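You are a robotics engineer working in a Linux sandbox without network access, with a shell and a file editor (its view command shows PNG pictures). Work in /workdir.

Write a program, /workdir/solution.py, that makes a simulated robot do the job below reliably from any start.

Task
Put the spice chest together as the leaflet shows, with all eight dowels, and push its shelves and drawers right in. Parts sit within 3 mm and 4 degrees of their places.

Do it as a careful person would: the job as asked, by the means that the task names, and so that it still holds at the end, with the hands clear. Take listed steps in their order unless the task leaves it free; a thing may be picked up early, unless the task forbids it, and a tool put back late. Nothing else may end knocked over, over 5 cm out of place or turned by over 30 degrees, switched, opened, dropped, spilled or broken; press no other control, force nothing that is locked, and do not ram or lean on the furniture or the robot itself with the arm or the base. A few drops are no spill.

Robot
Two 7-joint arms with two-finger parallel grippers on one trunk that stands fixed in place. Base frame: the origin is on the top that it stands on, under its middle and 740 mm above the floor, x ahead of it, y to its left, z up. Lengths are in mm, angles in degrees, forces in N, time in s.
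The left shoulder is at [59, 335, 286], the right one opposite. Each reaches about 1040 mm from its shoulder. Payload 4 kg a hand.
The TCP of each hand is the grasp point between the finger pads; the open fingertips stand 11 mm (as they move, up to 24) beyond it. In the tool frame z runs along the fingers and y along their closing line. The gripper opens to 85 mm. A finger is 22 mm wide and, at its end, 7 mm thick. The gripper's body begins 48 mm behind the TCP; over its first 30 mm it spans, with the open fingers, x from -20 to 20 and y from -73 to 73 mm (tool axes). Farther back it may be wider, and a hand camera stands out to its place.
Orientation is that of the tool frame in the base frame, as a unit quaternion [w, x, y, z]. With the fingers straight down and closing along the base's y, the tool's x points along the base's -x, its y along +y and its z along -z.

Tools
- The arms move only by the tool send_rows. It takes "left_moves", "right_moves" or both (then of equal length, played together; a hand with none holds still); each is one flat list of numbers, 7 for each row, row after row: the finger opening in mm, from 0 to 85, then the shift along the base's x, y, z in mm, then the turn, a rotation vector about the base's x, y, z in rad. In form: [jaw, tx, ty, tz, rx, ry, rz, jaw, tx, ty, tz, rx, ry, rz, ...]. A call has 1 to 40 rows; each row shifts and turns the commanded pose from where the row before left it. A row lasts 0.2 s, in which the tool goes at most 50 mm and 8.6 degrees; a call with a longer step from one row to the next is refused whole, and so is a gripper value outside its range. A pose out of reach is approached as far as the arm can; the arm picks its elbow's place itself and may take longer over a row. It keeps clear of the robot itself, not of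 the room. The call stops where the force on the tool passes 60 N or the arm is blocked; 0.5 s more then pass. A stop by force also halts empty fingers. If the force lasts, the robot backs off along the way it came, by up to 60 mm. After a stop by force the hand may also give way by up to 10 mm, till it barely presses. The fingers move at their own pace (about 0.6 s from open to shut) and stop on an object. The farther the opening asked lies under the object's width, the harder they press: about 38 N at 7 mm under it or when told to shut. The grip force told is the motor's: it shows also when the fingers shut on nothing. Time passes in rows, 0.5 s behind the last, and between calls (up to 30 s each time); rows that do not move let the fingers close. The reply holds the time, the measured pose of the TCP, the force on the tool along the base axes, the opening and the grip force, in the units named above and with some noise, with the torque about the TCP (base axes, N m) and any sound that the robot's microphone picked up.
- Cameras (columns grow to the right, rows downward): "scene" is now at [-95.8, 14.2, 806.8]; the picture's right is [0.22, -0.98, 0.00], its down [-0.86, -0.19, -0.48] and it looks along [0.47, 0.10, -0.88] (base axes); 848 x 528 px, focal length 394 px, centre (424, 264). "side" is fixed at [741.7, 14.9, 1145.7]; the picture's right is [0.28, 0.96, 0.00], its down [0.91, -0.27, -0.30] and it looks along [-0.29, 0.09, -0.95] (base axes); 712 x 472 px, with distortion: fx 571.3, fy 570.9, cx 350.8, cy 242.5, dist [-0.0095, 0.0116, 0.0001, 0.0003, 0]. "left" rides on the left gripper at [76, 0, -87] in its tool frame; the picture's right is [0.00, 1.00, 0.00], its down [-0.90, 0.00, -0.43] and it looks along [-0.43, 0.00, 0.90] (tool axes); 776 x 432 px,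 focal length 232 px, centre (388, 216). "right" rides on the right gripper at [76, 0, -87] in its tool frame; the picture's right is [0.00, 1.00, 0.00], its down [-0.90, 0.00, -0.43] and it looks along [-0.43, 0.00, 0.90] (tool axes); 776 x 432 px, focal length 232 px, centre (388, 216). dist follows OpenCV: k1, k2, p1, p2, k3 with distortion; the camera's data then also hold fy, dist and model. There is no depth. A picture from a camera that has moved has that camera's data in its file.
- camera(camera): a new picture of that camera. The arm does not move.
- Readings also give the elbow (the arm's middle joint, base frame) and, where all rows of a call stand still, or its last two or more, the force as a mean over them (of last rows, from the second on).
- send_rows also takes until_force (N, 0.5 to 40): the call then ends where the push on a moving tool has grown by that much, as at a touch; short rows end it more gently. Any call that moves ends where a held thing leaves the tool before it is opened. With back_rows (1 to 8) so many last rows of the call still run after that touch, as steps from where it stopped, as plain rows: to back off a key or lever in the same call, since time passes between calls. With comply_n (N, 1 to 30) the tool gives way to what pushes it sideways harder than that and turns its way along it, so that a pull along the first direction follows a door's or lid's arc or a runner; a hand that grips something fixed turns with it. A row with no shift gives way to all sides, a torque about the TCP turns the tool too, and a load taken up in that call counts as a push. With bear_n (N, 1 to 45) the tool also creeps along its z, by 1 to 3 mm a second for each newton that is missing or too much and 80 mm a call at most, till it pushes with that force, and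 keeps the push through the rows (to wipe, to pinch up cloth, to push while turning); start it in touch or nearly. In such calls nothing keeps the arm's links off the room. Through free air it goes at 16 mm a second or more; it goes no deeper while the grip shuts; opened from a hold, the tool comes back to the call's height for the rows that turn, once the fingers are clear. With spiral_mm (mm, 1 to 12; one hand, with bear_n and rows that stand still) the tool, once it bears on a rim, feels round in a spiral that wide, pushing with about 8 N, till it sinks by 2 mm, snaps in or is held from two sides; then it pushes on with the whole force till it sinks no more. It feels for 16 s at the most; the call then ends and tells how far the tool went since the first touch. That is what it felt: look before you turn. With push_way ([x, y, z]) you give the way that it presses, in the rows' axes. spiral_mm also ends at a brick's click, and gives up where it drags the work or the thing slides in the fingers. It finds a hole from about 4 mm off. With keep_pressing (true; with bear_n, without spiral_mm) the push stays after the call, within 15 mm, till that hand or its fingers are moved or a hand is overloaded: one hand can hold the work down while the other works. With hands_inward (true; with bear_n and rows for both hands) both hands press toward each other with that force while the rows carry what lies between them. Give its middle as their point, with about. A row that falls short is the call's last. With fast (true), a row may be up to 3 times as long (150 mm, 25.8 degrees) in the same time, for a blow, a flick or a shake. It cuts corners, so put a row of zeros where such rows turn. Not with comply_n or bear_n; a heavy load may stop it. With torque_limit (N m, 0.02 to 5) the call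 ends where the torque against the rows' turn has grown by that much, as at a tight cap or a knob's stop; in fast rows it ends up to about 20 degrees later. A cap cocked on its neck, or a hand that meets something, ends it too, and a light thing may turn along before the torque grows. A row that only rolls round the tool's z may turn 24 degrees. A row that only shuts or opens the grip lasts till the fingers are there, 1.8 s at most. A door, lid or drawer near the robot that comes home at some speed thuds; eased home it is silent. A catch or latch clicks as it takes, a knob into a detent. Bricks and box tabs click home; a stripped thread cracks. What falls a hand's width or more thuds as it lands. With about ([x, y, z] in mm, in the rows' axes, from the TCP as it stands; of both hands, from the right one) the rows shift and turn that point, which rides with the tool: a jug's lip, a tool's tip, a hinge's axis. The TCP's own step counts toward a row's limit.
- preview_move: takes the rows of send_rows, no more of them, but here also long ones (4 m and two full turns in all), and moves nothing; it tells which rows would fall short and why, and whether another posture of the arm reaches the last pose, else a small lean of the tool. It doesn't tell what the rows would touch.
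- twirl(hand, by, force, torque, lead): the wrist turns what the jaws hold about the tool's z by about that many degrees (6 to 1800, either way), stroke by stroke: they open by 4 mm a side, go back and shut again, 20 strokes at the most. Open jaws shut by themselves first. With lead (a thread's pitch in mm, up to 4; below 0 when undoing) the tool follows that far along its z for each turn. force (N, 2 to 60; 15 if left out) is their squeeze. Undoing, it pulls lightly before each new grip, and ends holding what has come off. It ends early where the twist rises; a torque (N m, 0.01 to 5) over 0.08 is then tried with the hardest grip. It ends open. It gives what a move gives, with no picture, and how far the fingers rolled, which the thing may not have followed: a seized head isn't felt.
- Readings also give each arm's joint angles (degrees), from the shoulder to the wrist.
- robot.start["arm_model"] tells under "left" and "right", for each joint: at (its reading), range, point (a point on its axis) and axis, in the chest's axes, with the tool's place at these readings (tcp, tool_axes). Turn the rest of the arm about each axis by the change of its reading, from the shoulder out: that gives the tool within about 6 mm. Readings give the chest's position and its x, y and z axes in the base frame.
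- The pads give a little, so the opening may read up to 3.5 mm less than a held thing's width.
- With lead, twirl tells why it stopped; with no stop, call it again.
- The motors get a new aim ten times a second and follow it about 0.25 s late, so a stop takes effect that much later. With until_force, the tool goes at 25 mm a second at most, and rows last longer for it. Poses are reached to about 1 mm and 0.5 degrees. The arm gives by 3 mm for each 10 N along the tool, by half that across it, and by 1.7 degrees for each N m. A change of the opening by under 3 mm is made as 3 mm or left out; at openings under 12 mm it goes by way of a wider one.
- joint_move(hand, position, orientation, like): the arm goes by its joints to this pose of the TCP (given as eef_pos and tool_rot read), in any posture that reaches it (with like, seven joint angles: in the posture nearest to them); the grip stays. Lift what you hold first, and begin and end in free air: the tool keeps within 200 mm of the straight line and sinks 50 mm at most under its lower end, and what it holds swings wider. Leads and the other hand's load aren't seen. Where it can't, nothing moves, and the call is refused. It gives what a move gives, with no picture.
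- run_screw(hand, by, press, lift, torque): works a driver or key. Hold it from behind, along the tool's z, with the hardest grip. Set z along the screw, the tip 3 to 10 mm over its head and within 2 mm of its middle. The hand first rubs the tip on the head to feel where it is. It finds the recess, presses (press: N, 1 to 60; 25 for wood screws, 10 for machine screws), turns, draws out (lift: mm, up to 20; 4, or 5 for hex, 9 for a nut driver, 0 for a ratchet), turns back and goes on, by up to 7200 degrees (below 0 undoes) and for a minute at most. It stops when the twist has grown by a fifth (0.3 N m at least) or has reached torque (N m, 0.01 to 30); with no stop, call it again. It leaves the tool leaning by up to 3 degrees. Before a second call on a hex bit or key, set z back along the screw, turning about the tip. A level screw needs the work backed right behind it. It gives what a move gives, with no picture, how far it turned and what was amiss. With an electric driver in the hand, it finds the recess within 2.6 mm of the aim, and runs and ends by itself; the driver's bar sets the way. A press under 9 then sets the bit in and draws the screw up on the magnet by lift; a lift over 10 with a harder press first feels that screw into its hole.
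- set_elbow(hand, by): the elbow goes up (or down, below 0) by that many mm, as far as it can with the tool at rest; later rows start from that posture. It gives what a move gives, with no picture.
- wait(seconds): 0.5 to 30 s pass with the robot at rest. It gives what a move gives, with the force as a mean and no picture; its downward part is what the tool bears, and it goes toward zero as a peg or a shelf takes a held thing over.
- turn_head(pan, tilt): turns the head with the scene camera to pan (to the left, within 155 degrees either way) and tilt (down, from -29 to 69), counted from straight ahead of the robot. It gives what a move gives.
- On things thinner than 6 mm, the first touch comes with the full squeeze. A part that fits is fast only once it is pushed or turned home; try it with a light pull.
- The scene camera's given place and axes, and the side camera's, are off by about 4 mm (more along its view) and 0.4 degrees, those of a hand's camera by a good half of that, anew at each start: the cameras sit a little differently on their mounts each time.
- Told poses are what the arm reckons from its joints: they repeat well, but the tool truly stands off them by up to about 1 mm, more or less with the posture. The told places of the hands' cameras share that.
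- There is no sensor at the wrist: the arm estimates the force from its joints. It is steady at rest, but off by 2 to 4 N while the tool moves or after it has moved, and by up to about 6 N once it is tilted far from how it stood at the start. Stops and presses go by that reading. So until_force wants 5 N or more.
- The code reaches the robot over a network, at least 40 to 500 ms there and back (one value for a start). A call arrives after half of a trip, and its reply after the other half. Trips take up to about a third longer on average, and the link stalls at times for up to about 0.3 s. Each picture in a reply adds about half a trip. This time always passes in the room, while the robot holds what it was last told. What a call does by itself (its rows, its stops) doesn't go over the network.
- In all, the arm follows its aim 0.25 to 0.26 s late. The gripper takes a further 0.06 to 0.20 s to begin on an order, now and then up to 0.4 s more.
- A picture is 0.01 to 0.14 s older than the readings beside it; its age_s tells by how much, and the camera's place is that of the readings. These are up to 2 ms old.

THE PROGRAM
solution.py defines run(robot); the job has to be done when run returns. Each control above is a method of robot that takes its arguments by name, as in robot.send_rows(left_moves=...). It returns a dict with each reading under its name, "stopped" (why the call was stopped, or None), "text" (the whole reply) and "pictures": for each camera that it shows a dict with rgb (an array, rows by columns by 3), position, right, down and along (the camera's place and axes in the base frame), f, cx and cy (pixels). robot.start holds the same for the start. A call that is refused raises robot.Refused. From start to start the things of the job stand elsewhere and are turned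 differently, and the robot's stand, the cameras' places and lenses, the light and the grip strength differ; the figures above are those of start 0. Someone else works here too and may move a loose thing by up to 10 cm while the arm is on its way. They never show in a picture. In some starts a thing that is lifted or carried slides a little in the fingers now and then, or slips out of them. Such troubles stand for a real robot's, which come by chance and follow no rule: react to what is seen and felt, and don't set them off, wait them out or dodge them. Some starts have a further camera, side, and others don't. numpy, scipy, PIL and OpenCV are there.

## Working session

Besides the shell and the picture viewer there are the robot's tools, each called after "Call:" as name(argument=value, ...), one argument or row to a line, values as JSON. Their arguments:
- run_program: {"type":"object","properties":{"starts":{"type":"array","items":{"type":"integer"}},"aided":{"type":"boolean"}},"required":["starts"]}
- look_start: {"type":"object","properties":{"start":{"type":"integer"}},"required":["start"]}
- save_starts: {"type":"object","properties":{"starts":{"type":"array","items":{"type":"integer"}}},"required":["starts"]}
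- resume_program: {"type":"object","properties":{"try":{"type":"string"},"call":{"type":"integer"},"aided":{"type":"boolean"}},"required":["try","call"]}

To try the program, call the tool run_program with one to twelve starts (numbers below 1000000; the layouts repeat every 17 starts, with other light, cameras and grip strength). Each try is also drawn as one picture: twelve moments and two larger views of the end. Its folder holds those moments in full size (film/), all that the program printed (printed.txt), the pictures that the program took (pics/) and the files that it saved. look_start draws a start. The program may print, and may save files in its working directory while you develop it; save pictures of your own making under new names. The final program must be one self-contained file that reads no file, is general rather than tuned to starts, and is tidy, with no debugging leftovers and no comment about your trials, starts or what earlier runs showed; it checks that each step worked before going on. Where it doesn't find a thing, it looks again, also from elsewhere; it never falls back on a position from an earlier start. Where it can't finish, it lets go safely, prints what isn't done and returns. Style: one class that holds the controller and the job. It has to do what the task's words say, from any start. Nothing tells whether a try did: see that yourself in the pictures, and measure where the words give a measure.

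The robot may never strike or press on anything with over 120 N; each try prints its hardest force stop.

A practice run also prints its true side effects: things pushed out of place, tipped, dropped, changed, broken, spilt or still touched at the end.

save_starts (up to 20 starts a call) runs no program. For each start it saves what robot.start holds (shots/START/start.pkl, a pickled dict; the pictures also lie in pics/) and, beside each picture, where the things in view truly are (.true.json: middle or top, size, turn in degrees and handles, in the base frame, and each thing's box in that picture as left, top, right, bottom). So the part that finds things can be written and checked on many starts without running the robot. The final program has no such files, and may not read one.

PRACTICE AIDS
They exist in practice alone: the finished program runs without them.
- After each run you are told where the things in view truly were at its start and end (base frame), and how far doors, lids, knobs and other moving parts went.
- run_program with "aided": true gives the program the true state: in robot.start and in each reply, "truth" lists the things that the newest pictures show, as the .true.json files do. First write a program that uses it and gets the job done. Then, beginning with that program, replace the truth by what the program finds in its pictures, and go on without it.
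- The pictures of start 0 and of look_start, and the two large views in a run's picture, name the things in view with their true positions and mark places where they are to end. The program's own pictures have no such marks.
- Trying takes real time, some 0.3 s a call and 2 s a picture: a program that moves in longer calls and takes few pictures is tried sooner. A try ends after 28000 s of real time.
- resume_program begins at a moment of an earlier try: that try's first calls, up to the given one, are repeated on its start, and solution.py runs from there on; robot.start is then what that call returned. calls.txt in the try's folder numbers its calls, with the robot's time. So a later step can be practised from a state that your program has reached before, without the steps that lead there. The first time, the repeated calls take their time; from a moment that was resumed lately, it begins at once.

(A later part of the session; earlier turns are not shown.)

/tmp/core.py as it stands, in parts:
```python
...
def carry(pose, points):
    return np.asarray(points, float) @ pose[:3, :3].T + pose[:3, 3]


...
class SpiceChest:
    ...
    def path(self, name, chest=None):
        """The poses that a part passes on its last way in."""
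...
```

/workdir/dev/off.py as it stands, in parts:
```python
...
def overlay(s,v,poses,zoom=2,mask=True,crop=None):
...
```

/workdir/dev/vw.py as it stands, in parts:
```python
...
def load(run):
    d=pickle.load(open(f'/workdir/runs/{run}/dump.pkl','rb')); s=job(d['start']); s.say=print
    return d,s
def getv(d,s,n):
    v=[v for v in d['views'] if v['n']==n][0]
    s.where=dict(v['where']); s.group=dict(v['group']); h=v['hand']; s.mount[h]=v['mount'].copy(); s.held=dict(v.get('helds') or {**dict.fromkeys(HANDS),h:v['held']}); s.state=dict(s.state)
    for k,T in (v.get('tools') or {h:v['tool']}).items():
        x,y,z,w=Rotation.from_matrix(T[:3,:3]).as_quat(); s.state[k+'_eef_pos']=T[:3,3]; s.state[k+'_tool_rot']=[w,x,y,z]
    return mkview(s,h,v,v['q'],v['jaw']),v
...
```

```bash
cd /workdir; cat src/50_handle.py; cat dev/vw.py
```

```text
    # ------------------------------------------------------------------ taking and holding

    def approach(self, grasp):
        return [grasp @ shift(-40, 0, -65), grasp @ shift(z=-38), grasp]

    def width(self, name, grip):
        """The width that the fingers close on; a dowel may also be taken by its ends."""
        return 35 if self.kind(name) == 'dowel' and abs(grip[2, 1]) > 0.9 else HANDLING[self.kind(name)]['width']

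    def picks(self, hand, name, grips, pose, skip=()):
        """For each grip, the cost of taking a part from that pose, the like grip to use and the first posture."""
        handling, best = HANDLING[self.kind(name)], []
        for width, batch in itertools.groupby(grips, lambda grip: self.width(name, grip)):
            alike = np.array([each @ grip for grip in batch for each in handling['alike']])
            routes = [[*self.approach(grasp), shift(z=handling['lift']) @ grasp] for grasp in pose @ alike]
            cost, postures = self.rate(hand, routes, width + handling['play'], [name, *skip])
            for rows in np.arange(len(alike)).reshape(-1, len(handling['alike'])):
                k = rows[cost[rows].argmin()]
                best.append((cost[k] + 15 * (1 - np.abs(alike[rows[0], :3, 2]).max()), alike[k], postures[k]))
        return [np.array(column) for column in zip(*best)]

    def choose(self, name, path, grips=None):
        """The cost, hand, grip and first posture that best take a part from where it is along a path."""
        handling = HANDLING[self.kind(name)]
        options = [(np.inf, None, None, None)]
        for hand in HANDS:
            for cost, grip, posture in zip(*self.picks(hand, name, grips or handling['grips'], self.where[name])):
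                if cost < min(option[0] for option in options):
                    place, _ = self.rate(hand, [[pose @ alike @ grip for pose in path] for alike in handling['alike']],
                                         self.width(name, grip) + 10, [name], posture)
                    options.append((cost + place.min(), hand, grip, posture))
        return min(options, key=lambda option: option[0])

    def holder(self, name):
        return next((hand for hand, held in self.held.items() if held and held[0] == name), None)

    def sort_out(self, name, view):
        """Makes sure by its front's colour that a drawer is the one that it is taken for."""
        front, inside = (self.tone(view, carry(self.where[name], lattice(range(-45, 46, 9), (y,), (z,))))
                         for y, z in ((-48, 43), (10, 5)))
        seen = max(DRAWERS, key=lambda each: unit(np.array(HUES[each])) @ (front - inside)[1:])
        self.say('   hue', name, seen, front - inside, front)
        if seen != name and self.group[seen] == seen:
            self.where[name], self.where[seen] = self.where[seen], self.where[name]
            raise Unfinished(f'the {seen} was taken for the {name}')

    def locate(self, name, hand, reach):
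        """Finds a part in a new picture from the hand over it; it has to lie within reach of where it was."""
        planned, views = self.where[name], [self.snap(hand)]
        if self.group[name] != name or name in GROUPS:
            found = self.sight(name, views) >= LIKELY
            self.refine(name, views, (1, 1, 1, 0.5, 0.5, 0.5))
        else:
            found = self.refine(name, views, (0.3, 3, 3, 8, 0.5, 0), ROLLS) >= SURE
        if not found:
            self.astray.add(self.group[name])
            raise Unfinished(f'the {name} is not where it was')
        if self.apart(planned, self.where[name]) > reach:
            raise Unfinished(f'the {name} has been moved')
        return views[0]

    def take(self, name, path, grips=None):
        """Picks a part up so that it can follow the path; returns the hand."""
        if self.holder(name):
            return self.holder(name)
        cost, hand, grip, posture = self.choose(name, path, grips)
        if not np.isfinite(cost):
            raise Unfinished(f'neither hand can take the {name} to its place')
        handling, width = HANDLING[self.kind(name)], self.width(name, grip)
        self.say('take', name, hand, 'cost %.1f' % cost, width)
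        self.travel(hand, posture)
        view = self.locate(name, hand, 12)
        if name in DRAWERS:
            self.sort_out(name, view)
        self.go(hand, self.approach(self.where[name] @ grip)[1], jaw=width + handling['play'], until_force=12)
        self.locate(name, hand, 6)
        _, before, grasp = self.approach(self.where[name] @ grip)
        if self.go(hand, before, grasp, until_force=12) or self.apart(self.tool(hand), grasp) < 3:
            self.settle(hand, grasp, 0.6, 2)
            self.grip(hand, 0)
        if name in GROUPS or self.group[name] != name:
            holder = 'foot' if name in GROUPS else self.group[name]
            self.origin[name] = holder, inverse(self.where[holder]) @ self.where[name]
        group, self.group[name] = self.group[name], name
        if abs(self.state[hand + '_opening'] - width) > 2:
            self.astray |= {group, name}
            self.grip(hand, width + handling['play'])
            self.glide(hand, before)
            raise Unfinished(f'the {name} is not between the fingers')
        off = inverse(grasp) @ self.tool(hand)
        self.held[hand] = name, grip @ shift(off[0, 3], 0, off[2, 3])
        self.glide(hand, shift(z=handling['lift']) @ self.aim[hand], step=15)
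        return hand

    def check_grip(self, hand, views):
        """Measures how the held part sits in the fingers."""
        name, grip = self.held[hand]
        pads = self.tool(hand) @ shift(z=12)
        members = {name: inverse(pads) @ self.where[name]}
        pose, quality, count = self.match(members, pads, views, (3, 0.4, 3, 0.6, 3, 0.6), SLIPS, 0.9)
        self.say('   grip q %.2f %d' % (quality, count), change(shift(), inverse(pads) @ pose))
        if quality >= LIKELY:
            self.where[name] = pose @ members[name]
            self.held[hand] = name, inverse(self.where[name]) @ self.tool(hand)

    def bring(self, hand, path):
        """Carries the held part to the start of a path, in whichever of its like poses suits the arm."""
        name, grip = self.held[hand]
        grips = [alike @ grip for alike in HANDLING[self.kind(name)]['alike']]
        cost, postures = self.rate(hand, [[pose @ each for pose in path] for each in grips],
                                   self.width(name, grip) + 10, self.riders(name))
        if not np.isfinite(cost).any():
            raise Unfinished(f'the {hand} hand cannot bring the {name} to its place')
        self.held[hand] = name, grips[cost.argmin()]
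        self.travel(hand, postures[cost.argmin()])

    def release(self, hand, group, back=45):
        """Lets go of the held part, which from now on moves with that group."""
        name, grip = self.held[hand]
        self.held[hand] = None
        self.group[name] = group
        self.grip(hand, self.width(name, grip) + 12)
        self.glide(hand, self.aim[hand] @ shift(z=-back), step=25)

    def put_back(self, hand):
        """Sets the held part down where it was taken from."""
        name = self.held[hand][0]
        holder, seat = self.origin[name]
        path = [shift(z=z) @ self.where[holder] @ seat for z in (HANDLING[self.kind(name)]['lift'], 0)]
        self.bring(hand, path)
        self.settle(hand, path[0] @ self.held[hand][1])
        self.go(hand, path[1] @ self.held[hand][1], step=10, until_force=10)
        self.release(hand, name if name in GROUPS else holder)
"""vw.py run n [n...] : overlay of known things on the snaps with these call numbers (state after the snap = next snap's where if -a)"""
import sys; sys.path.insert(0,'/workdir/dev')
from off import *
def load(run):
    d=pickle.load(open(f'/workdir/runs/{run}/dump.pkl','rb')); s=job(d['start']); s.say=print
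    return d,s
def getv(d,s,n):
    v=[v for v in d['views'] if v['n']==n][0]
    s.where=dict(v['where']); s.group=dict(v['group']); h=v['hand']; s.mount[h]=v['mount'].copy(); s.held=dict(v.get('helds') or {**dict.fromkeys(HANDS),h:v['held']}); s.state=dict(s.state)
    for k,T in (v.get('tools') or {h:v['tool']}).items():
        x,y,z,w=Rotation.from_matrix(T[:3,:3]).as_quat(); s.state[k+'_eef_pos']=T[:3,3]; s.state[k+'_tool_rot']=[w,x,y,z]
    return mkview(s,h,v,v['q'],v['jaw']),v
if __name__=='__main__':
    d,s=load(sys.argv[1]); ims=[]
    for n in sys.argv[2:]:
        raw=n.endswith('r'); V,v=getv(d,s,int(n.rstrip('r')))
        names=s.riders('plinth')+[x[0] for x in s.held.values() if x]
        ims.append(overlay(s,V,{} if raw else {k:s.where[k] for k in names},2,not raw))
    cv2.imwrite('/tmp/m.png',np.vstack(ims))
```

```bash
cd /workdir; cat src/00_head.py
```

```text
"""Puts the spice chest together with two arms and their hand cameras.

Lengths are in mm and angles in degrees; a pose is a 4 x 4 matrix in the base frame.
A part's own frame lies under its middle, with x across the chest, y to its back and z up.
"""
import itertools
import math

import cv2
import numpy as np
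from scipy import fft, sparse
from scipy.spatial.transform import Rotation


def shift(x=0.0, y=0.0, z=0.0):
    pose = np.eye(4)
    pose[:3, 3] = x, y, z
    return pose


def turn(axis, angle):
    pose = np.eye(4)
    pose[:3, :3] = Rotation.from_euler(axis, angle, degrees=True).as_matrix()
    return pose


def nudge(step):
    """The pose of a shift and a rotation vector, given as six numbers."""
    pose = shift(*step[:3])
    pose[:3, :3] = Rotation.from_rotvec(step[3:6], degrees=True).as_matrix()
    return pose


def change(start, end):
    """The shift and the rotation vector from one pose to another, in the outer axes."""
    twist = Rotation.from_matrix(end[:3, :3] @ start[:3, :3].T).as_rotvec(degrees=True)
    return np.r_[end[:3, 3] - start[:3, 3], twist]


def changed(pose, step):
    """The pose that such a change leads to."""
    return shift(*(pose[:3, 3] + step[:3])) @ nudge([0, 0, 0, *step[3:]]) @ shift(*-pose[:3, 3]) @ pose


def carry(pose, points):
    return np.asarray(points, float) @ pose[:3, :3].T + pose[:3, 3]


def heading(pose):
    return np.degrees(np.arctan2(pose[1, 0], pose[0, 0]))


def unit(vectors):
    return vectors / np.maximum(np.linalg.norm(vectors, axis=-1, keepdims=True), 1e-9)


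def lattice(*axes):
    return np.array(list(itertools.product(*axes)), float)


def tip(jaw):
    """How far the fingertips stand beyond the TCP at this opening."""
    return np.sqrt(57.15 ** 2 - (jaw / 2 - 5.4) ** 2) - 32.8


inverse = np.linalg.inv
HANDS = ('left', 'right')
DOWN = turn('y', 180)                       # fingers down, closing along y
UPPER_ARM, FOREARM, WRIST = 420.8, 314.4, 309.5
STIFFNESS = 1000.0                          # of each joint, N m per rad
SAG = 0.33                                  # what the tool gives besides, mm per N
PAD = 4.5                                   # radius of the balls that stand for the finger pads
BEVEL = 1.5                                 # of the shelves' edges
CAMERA = np.array([76.0, 0, -87])           # a hand camera's place in the tool frame
SURE, LIKELY = 0.7, 0.5                     # shares of a thing's edges that a picture has to bear out

# Each kind of thing as boxes (x0, x1, y0, y1, z0, z1).
BOXES = {
    'plinth': [(-86, 86, -65, 65, 0, 26)],
    'side': [(-8, 8, -60, 60, 0, 148)],
    'back': [(-66.5, 66.5, -3, 3, 0, 147)],
    'shelf': [(-66.5, 66.5, -54, 54, 0, 8)],
    'top': [(-86, 86, -65, 65, 0, 18), (-70, 70, 16, 28, 18, 54)],
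    'drawer': [(-61, 61, -54, -42, 0, 43), (-60.5, -54.5, -42, 54, 0, 41), (54.5, 60.5, -42, 54, 0, 41),
               (-54.5, 54.5, 48, 54, 0, 41), (-54.5, 54.5, -42, 48, 0, 5), (-6, 6, -72, -54, 15, 27)],
    'dowel': [(-4, 4, -4, 4, 0, 35)],
    'block': [(-72, 72, -40, 40, 0, 20)],
    'siderack': [(-65, 65, -65, 65, 0, 30)],
    'shelfrack': [(-70, 70, -80, 80, 0, 28)],
    'leaflet': [(-210, 210, 0, 3, 0, 300)],
    'stand': [(-210, 210, 0, 190, 0, 4)],
    'foot': [(-110, 55, -40, 40, 0, 115)],
    'pole': [(-24, 24, -18, 18, 0, 800), (-500, -24, -5, 5, 0, 800)],      # no arm is to reach round behind it
}
HOLES = {'plinth': lattice((-70, 70), (-35, 27), (26,)), 'side': lattice((0,), (-36, 26), (148,)),
         'block': lattice((-54, -18, 18, 54), (-22, 22), (20,))}
DEPTHS = {'plinth': 16, 'side': 22}                                # of the holes for the dowels
DRAWERS = ('drawer red', 'drawer yellow', 'drawer green')          # from the bottom up, as in the leaflet
HUES = dict(zip(DRAWERS, ((0.3, -0.25), (0.35, 0.2), (-0.35, 0.2))))     # of their fronts against the bare wood

# What stands together at the start: each member's pose in the frame of its group.
GROUPS = {
    'plinth': {'plinth': shift()},
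    'top': {'top': shift()},
    **{name: {name: shift()} for name in DRAWERS},
    'block': {'block': shift(), **{f'dowel {i}': shift(x, y, 8) for i, (x, y, _) in enumerate(HOLES['block'])}},
    'siderack': {'siderack': shift(), 'side left': shift(-36, 0, 8), 'side right': shift(36, 0, 8)},
    'shelfrack': {'shelfrack': shift(), 'back': shift(0, 58, 8) @ turn('x', -3),
                  'shelf 0': shift(0, -62, 62) @ turn('x', -90), 'shelf 1': shift(0, -4, 62) @ turn('x', -90)},
    'stand': {'stand': shift(), 'leaflet': turn('x', -30)},
}
FIXED = {'foot': shift(), 'pole': shift(-10, 0, 100) @ turn('y', -12)}

# Each part's place in the chest, whose frame is the plinth's.
PLACES = {
    'side left': shift(-70, 1, 26), 'side right': shift(70, 1, 26), 'back': shift(0, 52.3, 26),
    'shelf 0': shift(0, -5, 70), 'shelf 1': shift(0, -5, 122), 'top': shift(0, 0, 174),
    **{name: shift(0, -5, 26 + 52 * level) for level, name in enumerate(DRAWERS)},
}
# How each kind of part is handled: the poses in which it looks the same, the tool's poses on it, the width that
# the fingers close on, their play before that, and how far it is lifted to be free. The interim grips serve to
# move a part to a better spot.
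BOTH_WAYS = (shift(), turn('z', 180))
HANDLING = {
    'plinth': dict(alike=[shift()], width=70, play=15, lift=30,
                   grips=[shift(x, -4, 44.5) @ way @ DOWN for x in (-70, 70) for way in BOTH_WAYS]),
    'dowel': dict(alike=[turn('z', yaw) for yaw in range(0, 360, 15)], width=8, play=13, lift=40,
                  grips=[shift(z=38.3) @ DOWN],
                  lying=[shift(z=z) @ turn('y', tilt) @ shift(z=reach) @ way @ DOWN
                         for tilt, z, reach in ((90, 28, 21.3), (80, 27, 23.2), (68, 27, 25.4)) for way in BOTH_WAYS],
                  interim=[shift(z=17.5) @ turn('x', 90) @ shift(x, 0, reach) @ way @ DOWN
                           for x, reach in ((0, 20), (-7, 21.6), (7, 21.6)) for way in BOTH_WAYS]),
    'side': dict(alike=[shift()], width=16, play=18, lift=35,
                 grips=[shift(0, -5, 140) @ turn('x', tilt) @ turn('z', 90) @ way @ DOWN
                        for tilt in (0, 20, -20) for way in BOTH_WAYS]),
    'back': dict(alike=BOTH_WAYS, width=6, play=20, lift=35,
                 grips=[shift(z=140) @ turn('y', tilt) @ DOWN for tilt in (0, 20, -20)]),
    'shelf': dict(alike=[shift(), shift(z=8) @ turn('y', 180)], width=8, play=18, lift=35,
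                  grips=[shift(way * x, y, 4) @ turn('x', 90) @ turn('y', way * skew) @ DOWN for way in (1, -1)
                         for skew, x, y in ((0, 0, -48), (18, 0, -48), (36, 0, -48), (54, 15, -48), (72, 42, -45),
                                            (90, 52, -40))][1:]),
    'top': dict(alike=[shift()], width=12, play=20, lift=30,
                grips=[shift(0, 22, 45 + abs(tilt) / 10) @ turn('y', tilt) @ way @ DOWN
                       for tilt in (0, 20, -20, 40, -40) for way in BOTH_WAYS]),
    'drawer': dict(alike=[shift()], width=6, play=20, lift=30,
                   grips=[shift(x, y, 21) @ turn('x', tilt) @ turn('z', 90) @ way @ DOWN @ shift(z=-22)
                          for tilt, y in ((12, -20), (28, -9), (45, 4)) for x in (-57.5, 57.5) for way in BOTH_WAYS],
                   interim=[wall @ shift(0, np.sign(tilt) * 6, 21) @ turn('x', tilt) @ turn('z', 90) @ way @ DOWN
                            @ shift(z=-22) for tilt in (0, 25, -25, 45, -45) for way in BOTH_WAYS
                            for wall in (shift(-57.5, 3), shift(57.5, 3), shift(0, 51) @ turn('z', 90))]),
}
# For what slides in: the middle of its leading edge, with z along its way, the length of that way, how much of it
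# is done in the grip, its half width and that of its opening, and how far out it may seem to be when it is in.
SLIDING = {
    'back': dict(lead=turn('x', 180), way=148, held=148, half=66.5, wall=67),
    'shelf': dict(lead=shift(0, 54, 4) @ turn('x', -90), way=108, held=42, half=66.5, wall=67, doubt=3),
    'drawer': dict(lead=shift(0, 54, 20.5) @ turn('x', -90), way=108, held=42, half=60.5, wall=62, doubt=9),
}
SINK = np.array([0, 0, -1.0])
# Steps (shifts and turns) by which a thing may be off: on the table, between the fingers, and a lying dowel.
SHOVES = lattice(range(-24, 25, 3), range(-24, 25, 3), (0,), (0,), (0,), np.linspace(-9, 9, 13))
SLIPS = lattice(range(-10, 11, 2), (0,), range(-10, 15, 2), (0,), np.linspace(-12, 12, 17), (0,))
ROLLS = lattice((0,), range(-12, 13, 2), (-3, 0, 3), range(-15, 16, 5), (0,), (0,))
LEVELS = (0, 5, 19, 26, 29, 130)                                   # heights of the flat tops that it may lie on
LYING = shift(z=4) @ turn('y', 90) @ shift(z=-17.5)                # a dowel that has fallen over
```

```bash
cd /workdir; python3 - <<'E'
import sys; sys.path.insert(0,'dev')
from vw import *
d,s=load('028_start62')
print([(v['n'],v['hand']) for v in d['views'] if 379<=v['n']<=410])
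E
python3 dev/vw.py 028_start62 394r 395r 396r 2>&1 | tail -2
```

```text
[(380, 'right'), (381, 'scene'), (382, 'left'), (384, 'right'), (385, 'scene'), (386, 'left'), (393, 'right'), (394, 'scene'), (395, 'left'), (403, 'right'), (404, 'scene'), (408, 'right'), (409, 'scene'), (410, 'scene')]
      ~~~~~~~~~~~~~~~~~~~~~~~~~~~~~~~~~~~~^^^
IndexError: list index out of range
```

```bash
cd /workdir; python3 dev/vw.py 028_start62 393r 395r 403r 2>&1 | tail -2; cp /tmp/m.png /tmp/m1.png; python3 dev/vw.py 028_start62 404r 408r  2>&1 | tail -2; ls runs/028_start62/pics | sed -n 1,200p | tr '\n' ' '
```

```text
           ~~~~~~~~~~~~~~~^^^^^^^^^^^^^^^^^^^^^^^^^^^^^^^^^^^^^^^
ValueError: all the input array dimensions except for the concatenation axis must match exactly, but along dimension 1, the array at index 0 has size 1696 and the array at index 1 has size 1552
000_left.json 000_left.png 000_right.json 000_right.png 000_scene.json 000_scene.png 000_side.json 000_side.png 007_left.json 007_left.png 009_left.json 009_left.png 011_left.json 011_left.png 014_left.json 014_left.png 016_right.json 016_right.png 019_right.json 019_right.png 021_right.json 021_right.png 024_right.json 024_right.png 026_right.json 026_right.png 029_scene.json 029_scene.png 030_scene.json 030_scene.png 034_left.json 034_left.png 036_left.json 036_left.png 039_left.json 039_left.png 041_left.json 041_left.png 044_left.json 044_left.png 046_left.json 046_left.png 047_scene.json 047_scene.png 052_right.json 052_right.png 054_right.json 054_right.png 057_right.json 057_right.png 059_right.json 059_right.png 062_right.json 062_right.png 064_right.json 064_right.png 065_scene.json 065_scene.png 067_right.json 067_right.png 069_right.json 069_right.png 078_right.json 078_right.png 079_scene.json 079_scene.png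 103_scene.json 103_scene.png 105_right.json 105_right.png 107_right.json 107_right.png 115_right.json 115_right.png 116_scene.json 116_scene.png 139_scene.json 139_scene.png 141_right.json 141_right.png 143_right.json 143_right.png 151_right.json 151_right.png 152_scene.json 152_scene.png 176_scene.json 176_scene.png 178_right.json 178_right.png 180_right.json 180_right.png 188_right.json 188_right.png 189_scene.json 189_scene.png 213_scene.json 213_scene.png 216_right.json 216_right.png 217_scene.json 217_scene.png 223_right.json 223_right.png 224_scene.json 224_scene.png 225_scene.json 225_scene.png 227_right.json 227_right.png 229_right.json 229_right.png 241_right.json 241_right.png 242_scene.json 242_scene.png 243_left.json 243_left.png 248_right.json 248_right.png 249_scene.json 249_scene.png 250_left.json 250_left.png 263_right.json 263_right.png 264_scene.json 264_scene.png 265_left.json 265_left.png 268_scene.json 268_scene.png 272_right.json 272_right.png 274_right.json 274_right.png 286_right.json 286_right.png 287_scene.json 287_scene.png 288_left.json 288_left.png 290_right.json 290_right.png 291_scene.json 291_scene.png 292_left.json 292_left.png 305_right.json 305_right.png 306_scene.json 306_scene.png 307_left.json 307_left.png 310_scene.json 310_scene.png 314_right.json 314_right.png 316_right.json 316_right.png 325_right.json 325_right.png 326_scene.json 326_scene.png 327_left.json 327_left.png 329_right.json 329_right.png 330_scene.json 330_scene.png 331_left.json 331_left.png 338_right.json 338_right.png 339_scene.json 339_scene.png 340_left.json 340_left.png 344_right.json 344_right.png 345_scene.json 345_scene.png 346_left.json 346_left.png 347_scene.json 347_scene.png 350_right.json 350_right.png 352_right.json 352_right.png 362_right.json 362_right.png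 363_scene.json 363_scene.png 364_left.json 364_left.png 367_right.json 367_right.png 368_scene.json 368_scene.png 
```

View /tmp/m1.png

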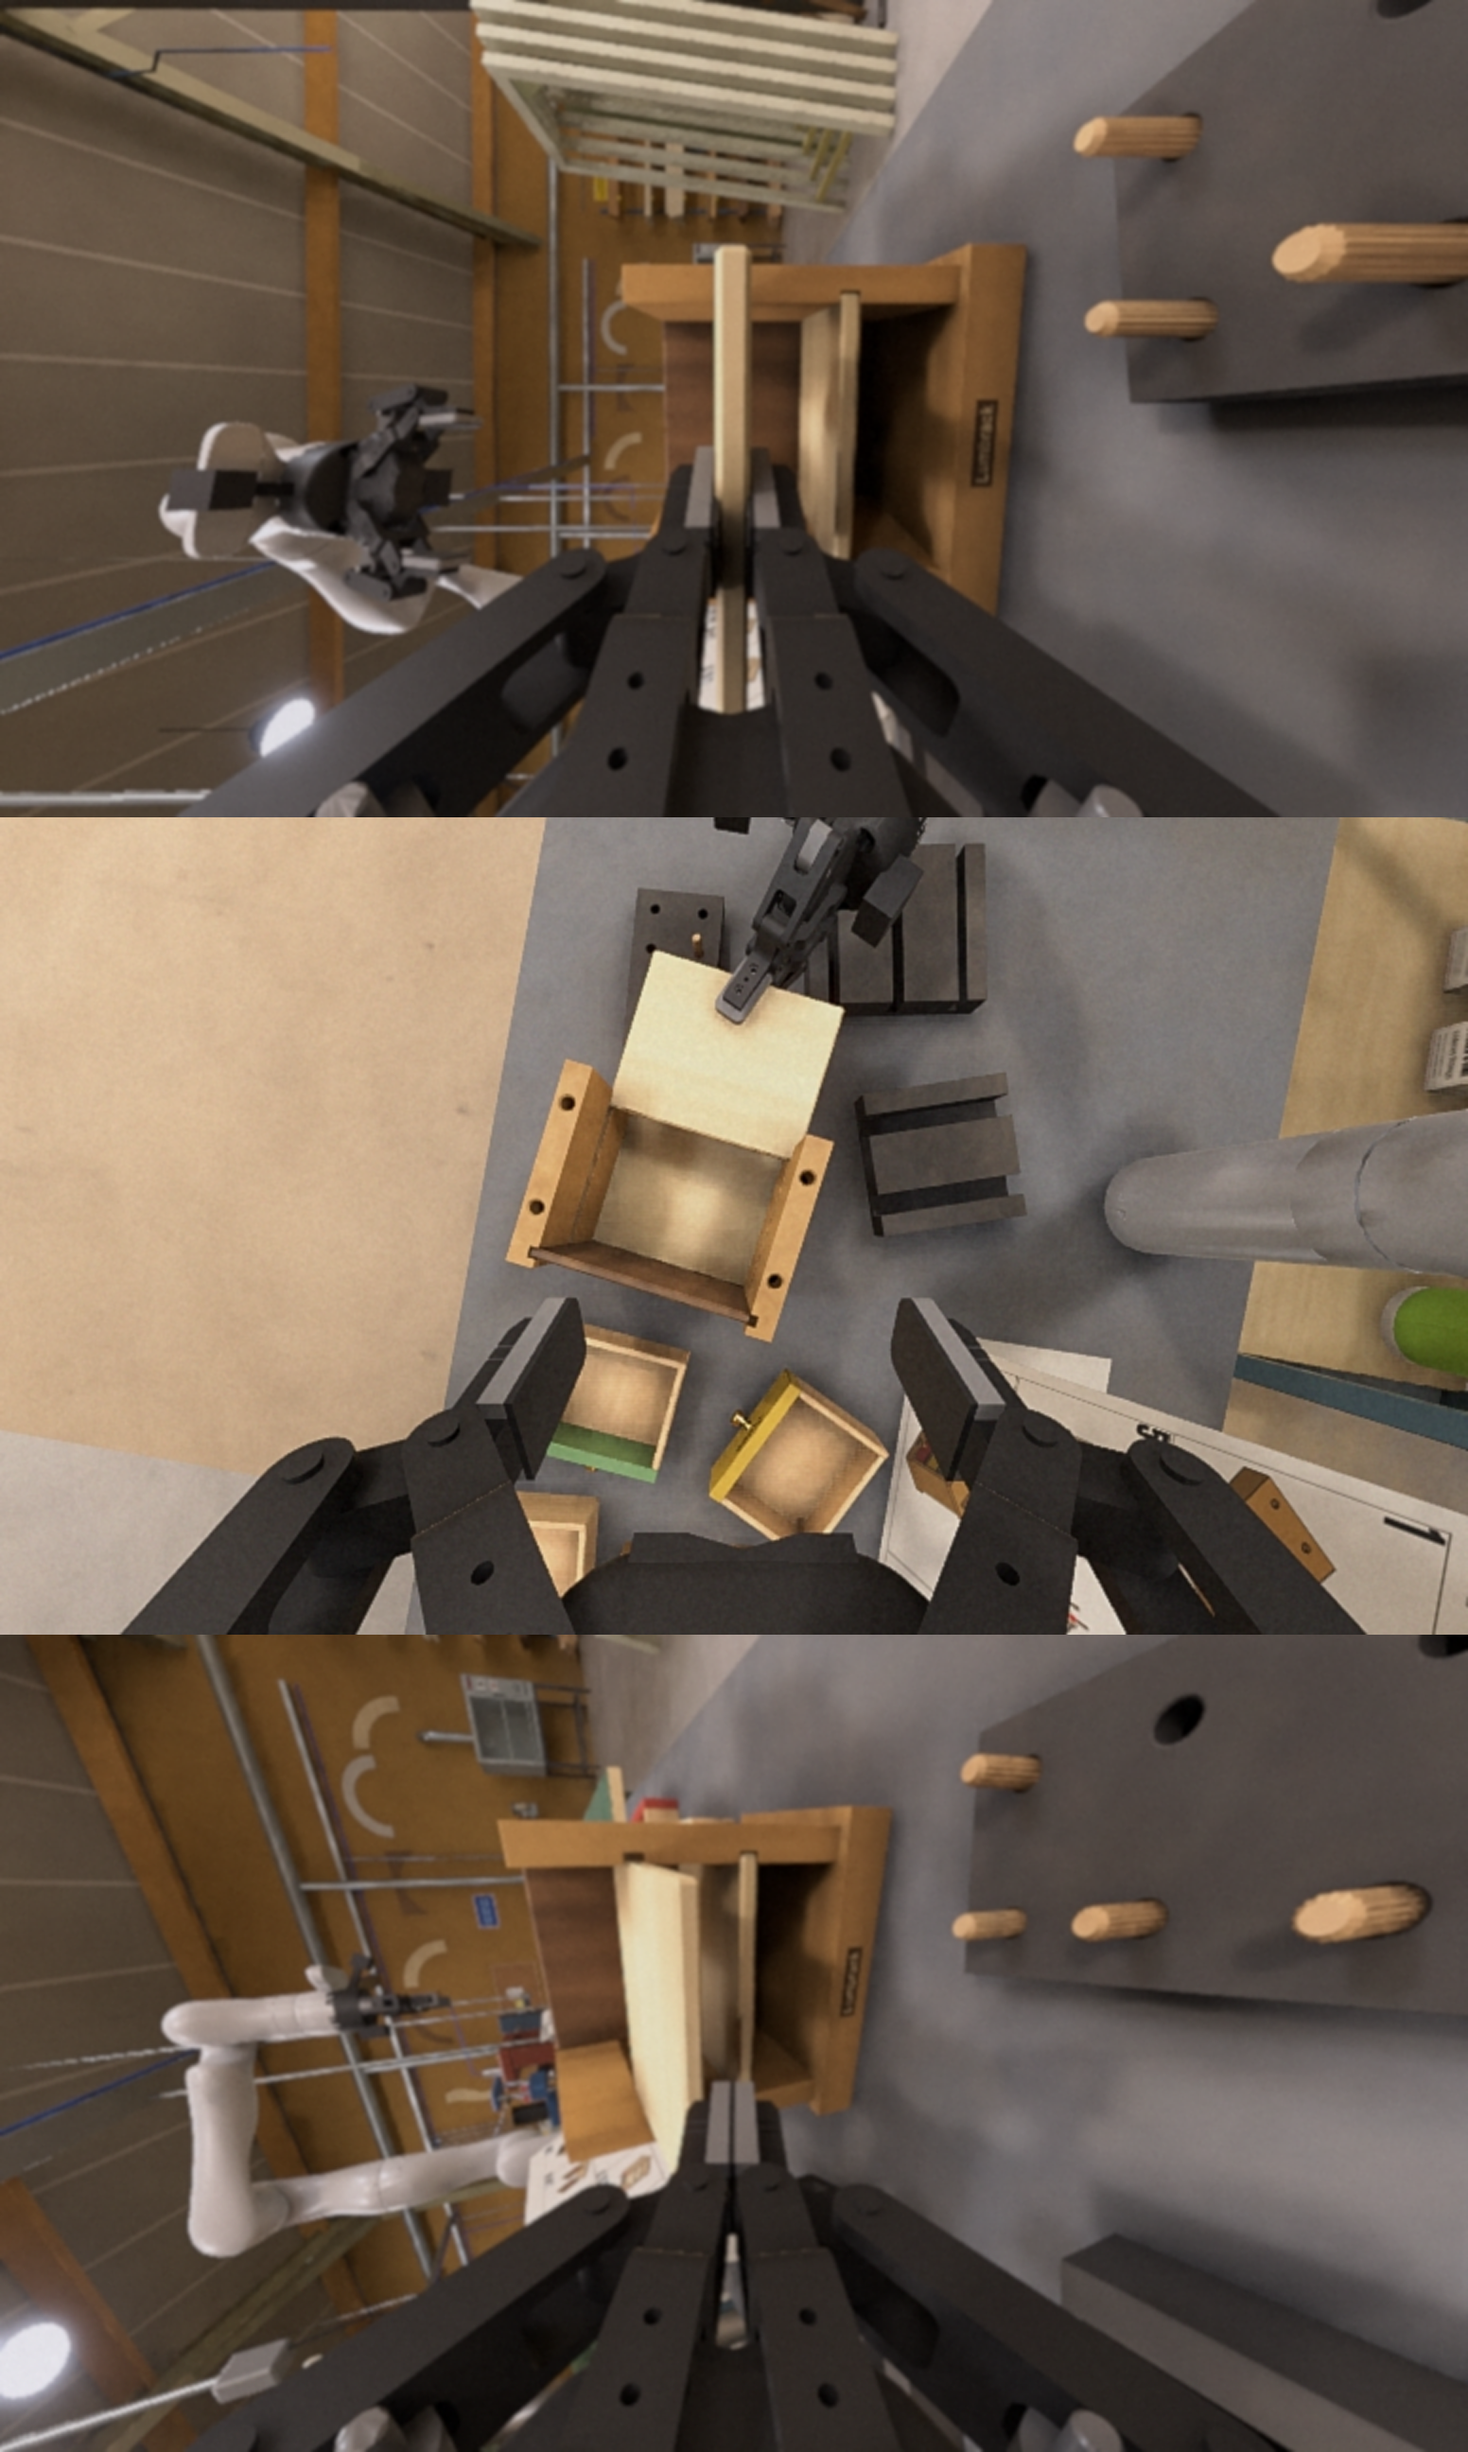

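```bash
cd /workdir; python3 dev/vw.py 028_start62 386 395 2>&1 | tail -2; python3 - <<'E'
import cv2
im=cv2.imread('/tmp/m.png'); h=im.shape[0]//2
a=im[80:600,480:1000]; b=im[h+80:h+600,480:1000]
import numpy as np
cv2.imwrite('/tmp/m.png',cv2.resize(np.hstack([a,b]),None,fx=1.6,fy=1.6,interpolation=cv2.INTER_CUBIC))
E
sed -n 355,385p runs/028_start62/calls.txt | cut -c1-200; cat dev/hook.py
```

```text
355 527.1 s joint_move
356 528.1 s send_rows
357 528.2 s camera
358 528.4 s camera
359 529.6 s send_rows
360 532.6 s send_rows
361 533.6 s send_rows
362 533.8 s camera
363 533.9 s camera
364 534.3 s camera
365 539.9 s joint_move
366 540.7 s send_rows
367 540.8 s camera
368 543.5 s send_rows
369 543.7 s camera
370 546.2 s send_rows
371 547.0 s send_rows
372 548.2 s send_rows
373 549.5 s send_rows
374 551.5 s send_rows
375 554.4 s joint_move
376 557.0 s joint_move
377 561.3 s joint_move
378 561.4 s camera
379 561.5 s camera
380 561.8 s camera
381 562.8 s send_rows
382 562.9 s camera
383 563.1 s camera
384 563.3 s camera
385 564.2 s send_rows


import pickle, time, glob
np.set_printoptions(precision=2,suppress=True,linewidth=220)
MID={'dowel':(0,0,17.5),'side':(0,0,74),'back':(0,0,73.5),'shelf':(0,0,4),'top':(0,0,27),'drawer':(0,-9,21.5),'plinth':(0,0,13)}
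class Dev(SpiceChest):
    last=None
    def __init__(s,robot):
        s.log=[]; s.shots=[]; s.truth=robot.start.get('truth'); s.n=0; s.out=open('log.txt','w'); s.marks={}; s.at={}
        super().__init__(robot)
    def say(s,*a): print('%d@%.0f'%(s.n,s.state['clock']),*a,file=s.out,flush=True)
    def call(s,control,**k):
        s.n+=1
        try: ok=super().call(control,**k)
        except Unfinished: s.say('LOST',control,s.state['stopped'],[(h,s.tool(h)[:3,3].round()) for h in HANDS],[l[:100] for l in s.state['text'].split('\n') if 'sound' in l or 'thud' in l]); raise
        if not ok: s.say('STOP',control,s.state['stopped'],[l[:160] for l in s.state['text'].split('\n') if not l.startswith(('left_','right_','chest ','head ','clock','left joints','right joints','stopped'))])
        return ok
    def rep(s,a,start):
        s.say('     '+' | '.join('%.1f %s %s'%((inverse(start)@l['tool'])[2,3],(change(start,l['tool'])[:3]@start[:3,:2]).round(1),(l['F']@start[:3,:3]).round().astype(int)) for l in s.log[a:]).replace('  ',' ').replace('[ ','['))
    def press(s,h,start,*a,**k):
        n=len(s.log); r=super().press(h,start,*a,**k); s.say('     ',' '.join('%.1f/%d'%(start[2,3]-l['tool'][2,3],l['F'][2]) for l in s.log[n:]),'side',(s.log[-2]['tool']-start)[:2,3].round(1),s.log[-2]['F'][:2].round()); return r
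    def auto(s):
        import re
        here=np.r_[s.tool('left')[:3,3],s.tool('right')[:3,3]]; C=[]
        for f in sorted(glob.glob('/workdir/runs/*/log.txt'),reverse=True):
            tags=[m[2] for l in open(f) if (m:=re.match(r'\d+@(\d+) MARK (.*)',l)) and abs(int(m[1])-s.state['clock'])<2]
            if not tags: continue
            m=pickle.load(open(f.replace('log.txt','dump.pkl'),'rb'))
            C+=[(np.abs(m['at'][t]-here).max(),f,t,m['marks'][t]) for t in tags]
            if C and min(C)[0]<1: break
        e,f,tag,state=min(C); assert e<15,e
        s.__dict__.update(pickle.loads(state)); s.say('restored',f,tag,e); s.aim={h:s.tool(h) for h in HANDS} if e>1 else s.aim; return tag
    def go(s,h,*goals,**k):
        r=super().go(h,*goals,**k); goal=goals[-1]
        s.log.append(dict(n=s.n,h=h,goal=goal,tool=s.tool(h),q=s.joints(h),F=s.force(h),T=s.state[h+'_ft_torque'],op=s.state[h+'_opening'],t=s.state['clock'],ok=r)); return r
    def snap(s,h):
        s.n+=1; r=s.robot.camera(camera=h); p=r['pictures'][h]; s.truth=r.get('truth',s.truth) if h in HANDS else s.truth; s.htruth=r.get('truth')
        s.shots.append(dict(p,n=s.n,hand=h,q={k:s.joints(k) for k in HANDS},jaw={k:s.state[k+'_opening'] for k in HANDS},where=dict(s.where),group=dict(s.group),mount=s.mount[h].copy(),held=s.held.get(h),helds=dict(s.held),tool=s.tool(h) if h in HANDS else None,tools={k:s.tool(k) for k in HANDS},truth=s.htruth))
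        if h in HANDS and s.held[h] and s.truth and s.held[h][0]!=s.last:
            name=s.held[h][0]; k=s.kind(name); c=carry(s.where[name],MID[k]); T=[t for t in s.truth if k in t['name']]
            if T: t=min(T,key=lambda t:np.linalg.norm(t['centre']-c)); s.say('   HELD off',name,((t['centre']-c)@s.tool(h)[:3,:3]).round(1),'yaw',round((t['yaw']-heading(s.where[name])+45)%90-45),'tilt',t['tilt'])
        if h in HANDS: s.last=s.held[h] and s.held[h][0]
        return s.view(h,p)
    def show(s,*names):
        s.say('   truth',[(t['name'][-6:],[int(v) for v in t['centre']],int(t['yaw']),t['tilt'],t['foot_top_z']) for t in s.truth or [] if any(n in t['name'] for n in names)])
    def mark(s,tag):
        s.marks[tag]=pickle.dumps({k:v for k,v in s.__dict__.items() if k not in('robot','state','log','shots','out','marks','at','outlines','truth')}); s.at[tag]=np.r_[s.tool('left')[:3,3],s.tool('right')[:3,3]]; s.say('MARK',tag)
    def restore(s,f,tag): s.__dict__.update(pickle.loads(pickle.load(open(f,'rb'))['marks'][tag]))
    def dump(s): pickle.dump(dict(start={k:v for k,v in s.robot.start.items() if k!='pictures'},views=s.shots,log=s.log,marks=s.marks,at=s.at),open('dump.pkl','wb'))
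def xy(T): return np.r_[T[:3,3],heading(T)]
def run(robot):
    s=Dev(robot)
    try: body(s)
    except BaseException as e:
        import traceback; s.say(traceback.format_exc()[-1500:]); print('FAILED',repr(e)[:200])
    finally: s.dump()
```

View /tmp/m.png

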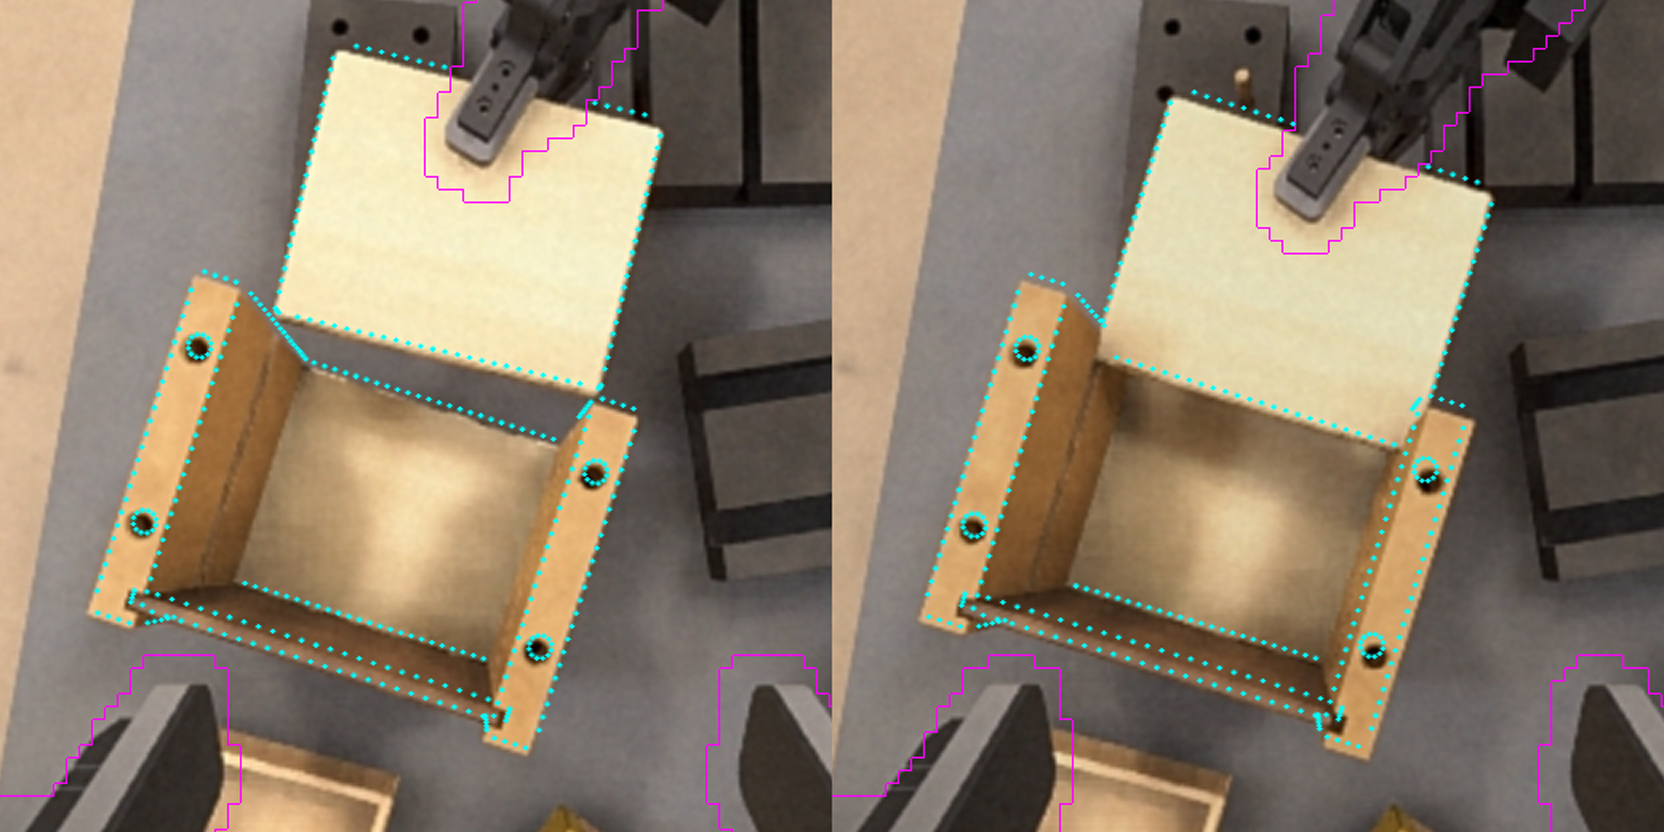

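```bash
cd /workdir; python3 - <<'E'
import sys; sys.path.insert(0,'dev')
from vw import *
d,s=load('028_start62')
ims=[]
for n in (385,394,404,409):
    V,v=getv(d,s,n)
    im=overlay(s,V,{},2,False)
    P=carry(s.where['plinth'],(0,0,90))-v['position']
    x=v['cx']+v['f']*(P@v['right'])/(P@v['along']); y=v['cy']+v['f']*(P@v['down'])/(P@v['along'])
    x,y=int(2*x),int(2*y)
    ims.append(cv2.resize(im[y-130:y+130,x-130:x+170],None,fx=2.6,fy=2.6,interpolation=cv2.INTER_CUBIC))
cv2.imwrite('/tmp/m.png',np.vstack([np.hstack(ims[:2]),np.hstack(ims[2:])]))
for l in d['log']:
    if 383<=l['n']<=408: print(l['n'],l['h'],(l['tool'][:3,3]).round(1),(l['goal']-l['tool'])[:3,3].round(1),l['F'].round(1),np.round(l['T'],2),l['op'],l['ok'])
for v in d['views']:
    if 380<=v['n']<=409: print(v['n'],v['hand'],[(t['name'][-10:],np.round(t['centre'],1).tolist(),t['yaw'],t['tilt']) for t in v['truth'] if any(k in t['name'] for k in ('side','plinth',' shelf','back')) and 'rack' not in t['name'] and t['centre'][1]>-400])
E
```

```text
383 right [ 477.4 -419.6  126.4] [ 0.1 -0.4  0.2] [-2.1  1.4  0.8] [-0.46 -0.02 -0.45] 8.0 True
387 right [ 476.8 -416.5  125.9] [0.4 0.  0.4] [-0.9  1.2  1.1] [-0.52 -0.05 -0.28] 8.0 True
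388 right [ 477.2 -415.7  126.9] [ 0.3 -0.7 -0.3] [-1.3  0.6  1.1] [-0.46 -0.07 -0.27] 8.0 True
389 right [ 477.8 -417.2  126.8] [-0.3  0.3 -0.5] [-1.7  1.1  1.3] [-0.58 -0.06 -0.44] 8.0 True
390 right [ 477.2 -416.8  126.2] [ 0.   0.3 -0.2] [-1.8  0.5  2.2] [-0.66  0.   -0.38] 8.0 True
392 right [ 473.6 -398.4  126.8] [ 1.1  2.2 -0.7] [ 0.4 -0.5  2.8] [-0.44  0.11 -0.02] 8.0 True
396 right [ 477.  -368.6  126.8] [ 1.1  1.6 -0.7] [-0.1  0.4  2.7] [-0.41 -0.01 -0.23] 8.0 True
397 right [ 476.3 -368.5  125.9] [1.8 1.5 0.2] [-0.4  0.6  2.5] [-0.6   0.   -0.15] 19.9 True
398 right [ 457.  -409.5  127.1] [ 2.1  1.7 -0.2] [-0.8  1.4  3.2] [-0.57  0.1  -0.28] 19.9 True
402 right [ 473.7 -424.8  129.3] [-0.1 -0.1 -0.1] [-0.9  1.6  1.8] [-0.66  0.01 -0.22] 0.0 True
405 right [ 475.8 -407.6  129. ] [-0.2 -0.1  0.3] [-1.7  0.8  1.6] [-0.5  -0.12 -0.19] 0.0 True
406 right [ 485.3 -332.1  129.6] [-0.5 -0.  -0.3] [-0.5  0.9  1.9] [-0.46 -0.1  -0.1 ] 0.0 True
407 right [ 478.9 -379.   129.1] [0.2 0.2 0.2] [-1.2  0.6  2.2] [-0.47 -0.08 -0.22] 0.0 True
380 right [('est plinth', [494.0, -251.0, 13.0], -8.0, 0), ('chest side', [425.0, -241.0, 100.0], -8.0, 0), ('chest side', [564.0, -259.0, 100.0], 172.0, 180), ('chest back', [502.0, -199.0, 100.0], 172.0, 0), ('hest shelf', [493.0, -255.0, 74.0], 172.0, 180), ('hest shelf', [477.0, -381.0, 126.0], -7.0, 0)]
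381 scene [('est plinth', [494.0, -251.0, 13.0], -8.0, 0), ('chest side', [425.0, -241.0, 100.0], -8.0, 0), ('chest side', [564.0, -259.0, 100.0], 172.0, 180), ('chest back', [502.0, -199.0, 100.0], 172.0, 0), ('hest shelf', [493.0, -255.0, 74.0], 172.0, 180), ('hest shelf', [477.0, -381.0, 126.0], -7.0, 0)]
382 left [('est plinth', [494.0, -251.0, 13.0], -8.0, 0), ('chest side', [425.0, -241.0, 100.0], -8.0, 0), ('chest side', [564.0, -259.0, 100.0], 172.0, 180), ('chest back', [502.0, -199.0, 100.0], 172.0, 0), ('hest shelf', [493.0, -255.0, 74.0], 172.0, 180), ('hest shelf', [477.0, -381.0, 126.0], -7.0, 0)]
384 right [('est plinth', [494.0, -251.0, 13.0], -8.0, 0), ('chest side', [425.0, -241.0, 100.0], -8.0, 0), ('chest side', [564.0, -259.0, 100.0], 172.0, 180), ('chest back', [502.0, -199.0, 100.0], 172.0, 0), ('hest shelf', [493.0, -255.0, 74.0], 172.0, 180), ('hest shelf', [481.0, -372.0, 126.0], -3.0, 1)]
385 scene [('est plinth', [494.0, -251.0, 13.0], -8.0, 0), ('chest side', [425.0, -241.0, 100.0], -8.0, 0), ('chest side', [564.0, -259.0, 100.0], 172.0, 180), ('chest back', [502.0, -199.0, 100.0], 172.0, 0), ('hest shelf', [493.0, -255.0, 74.0], 172.0, 180), ('hest shelf', [481.0, -373.0, 126.0], -4.0, 1)]
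386 left [('est plinth', [494.0, -251.0, 13.0], -8.0, 0), ('chest side', [425.0, -241.0, 100.0], -8.0, 0), ('chest side', [564.0, -259.0, 100.0], 172.0, 180), ('chest back', [502.0, -199.0, 100.0], 172.0, 0), ('hest shelf', [493.0, -255.0, 74.0], 172.0, 180), ('hest shelf', [480.0, -373.0, 126.0], -4.0, 1)]
393 right [('est plinth', [495.0, -249.0, 13.0], -7.0, 0), ('chest side', [424.0, -240.0, 100.0], -7.0, 1), ('chest side', [564.0, -257.0, 100.0], 173.0, 180), ('chest back', [501.0, -198.0, 100.0], 173.0, 0), ('hest shelf', [494.0, -254.0, 74.0], 173.0, 180), ('hest shelf', [480.0, -351.0, 126.0], -7.0, 1)]
394 scene [('est plinth', [495.0, -249.0, 13.0], -7.0, 0), ('chest side', [424.0, -240.0, 100.0], -7.0, 1), ('chest side', [564.0, -257.0, 100.0], 173.0, 180), ('chest back', [501.0, -198.0, 100.0], 173.0, 0), ('hest shelf', [494.0, -254.0, 74.0], 173.0, 180), ('hest shelf', [479.0, -351.0, 126.0], -7.0, 1)]
395 left [('est plinth', [495.0, -249.0, 13.0], -7.0, 0), ('chest side', [424.0, -240.0, 100.0], -7.0, 1), ('chest side', [564.0, -257.0, 100.0], 173.0, 180), ('chest back', [501.0, -198.0, 100.0], 173.0, 0), ('hest shelf', [494.0, -254.0, 74.0], 173.0, 180), ('hest shelf', [479.0, -351.0, 126.0], -7.0, 1)]
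403 right [('est plinth', [495.0, -249.0, 13.0], -7.0, 0), ('chest side', [423.0, -240.0, 100.0], -7.0, 2), ('chest side', [564.0, -257.0, 100.0], 173.0, 180), ('chest back', [501.0, -198.0, 100.0], 173.0, 0), ('hest shelf', [493.0, -254.0, 74.0], 173.0, 180), ('hest shelf', [482.0, -322.0, 125.0], -7.0, 1)]
404 scene [('est plinth', [495.0, -249.0, 13.0], -7.0, 0), ('chest side', [423.0, -240.0, 100.0], -7.0, 2), ('chest side', [564.0, -257.0, 100.0], 173.0, 180), ('chest back', [501.0, -198.0, 100.0], 173.0, 0), ('hest shelf', [493.0, -254.0, 74.0], 173.0, 180), ('hest shelf', [482.0, -322.0, 125.0], -7.0, 1)]
408 right [('est plinth', [495.0, -249.0, 13.0], -7.0, 0), ('chest side', [424.0, -240.0, 100.0], -7.0, 1), ('chest side', [564.0, -257.0, 100.0], 173.0, 180), ('chest back', [501.0, -198.0, 100.0], 173.0, 0), ('hest shelf', [494.0, -254.0, 74.0], 173.0, 180), ('hest shelf', [485.0, -312.0, 103.0], -4.0, 20)]
409 scene [('est plinth', [495.0, -249.0, 13.0], -7.0, 0), ('chest side', [424.0, -240.0, 100.0], -7.0, 1), ('chest side', [564.0, -257.0, 100.0], 173.0, 180), ('chest back', [501.0, -198.0, 100.0], 173.0, 0), ('hest shelf', [494.0, -254.0, 74.0], 173.0, 180), ('hest shelf', [485.0, -312.0, 103.0], -4.0, 20)]
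```

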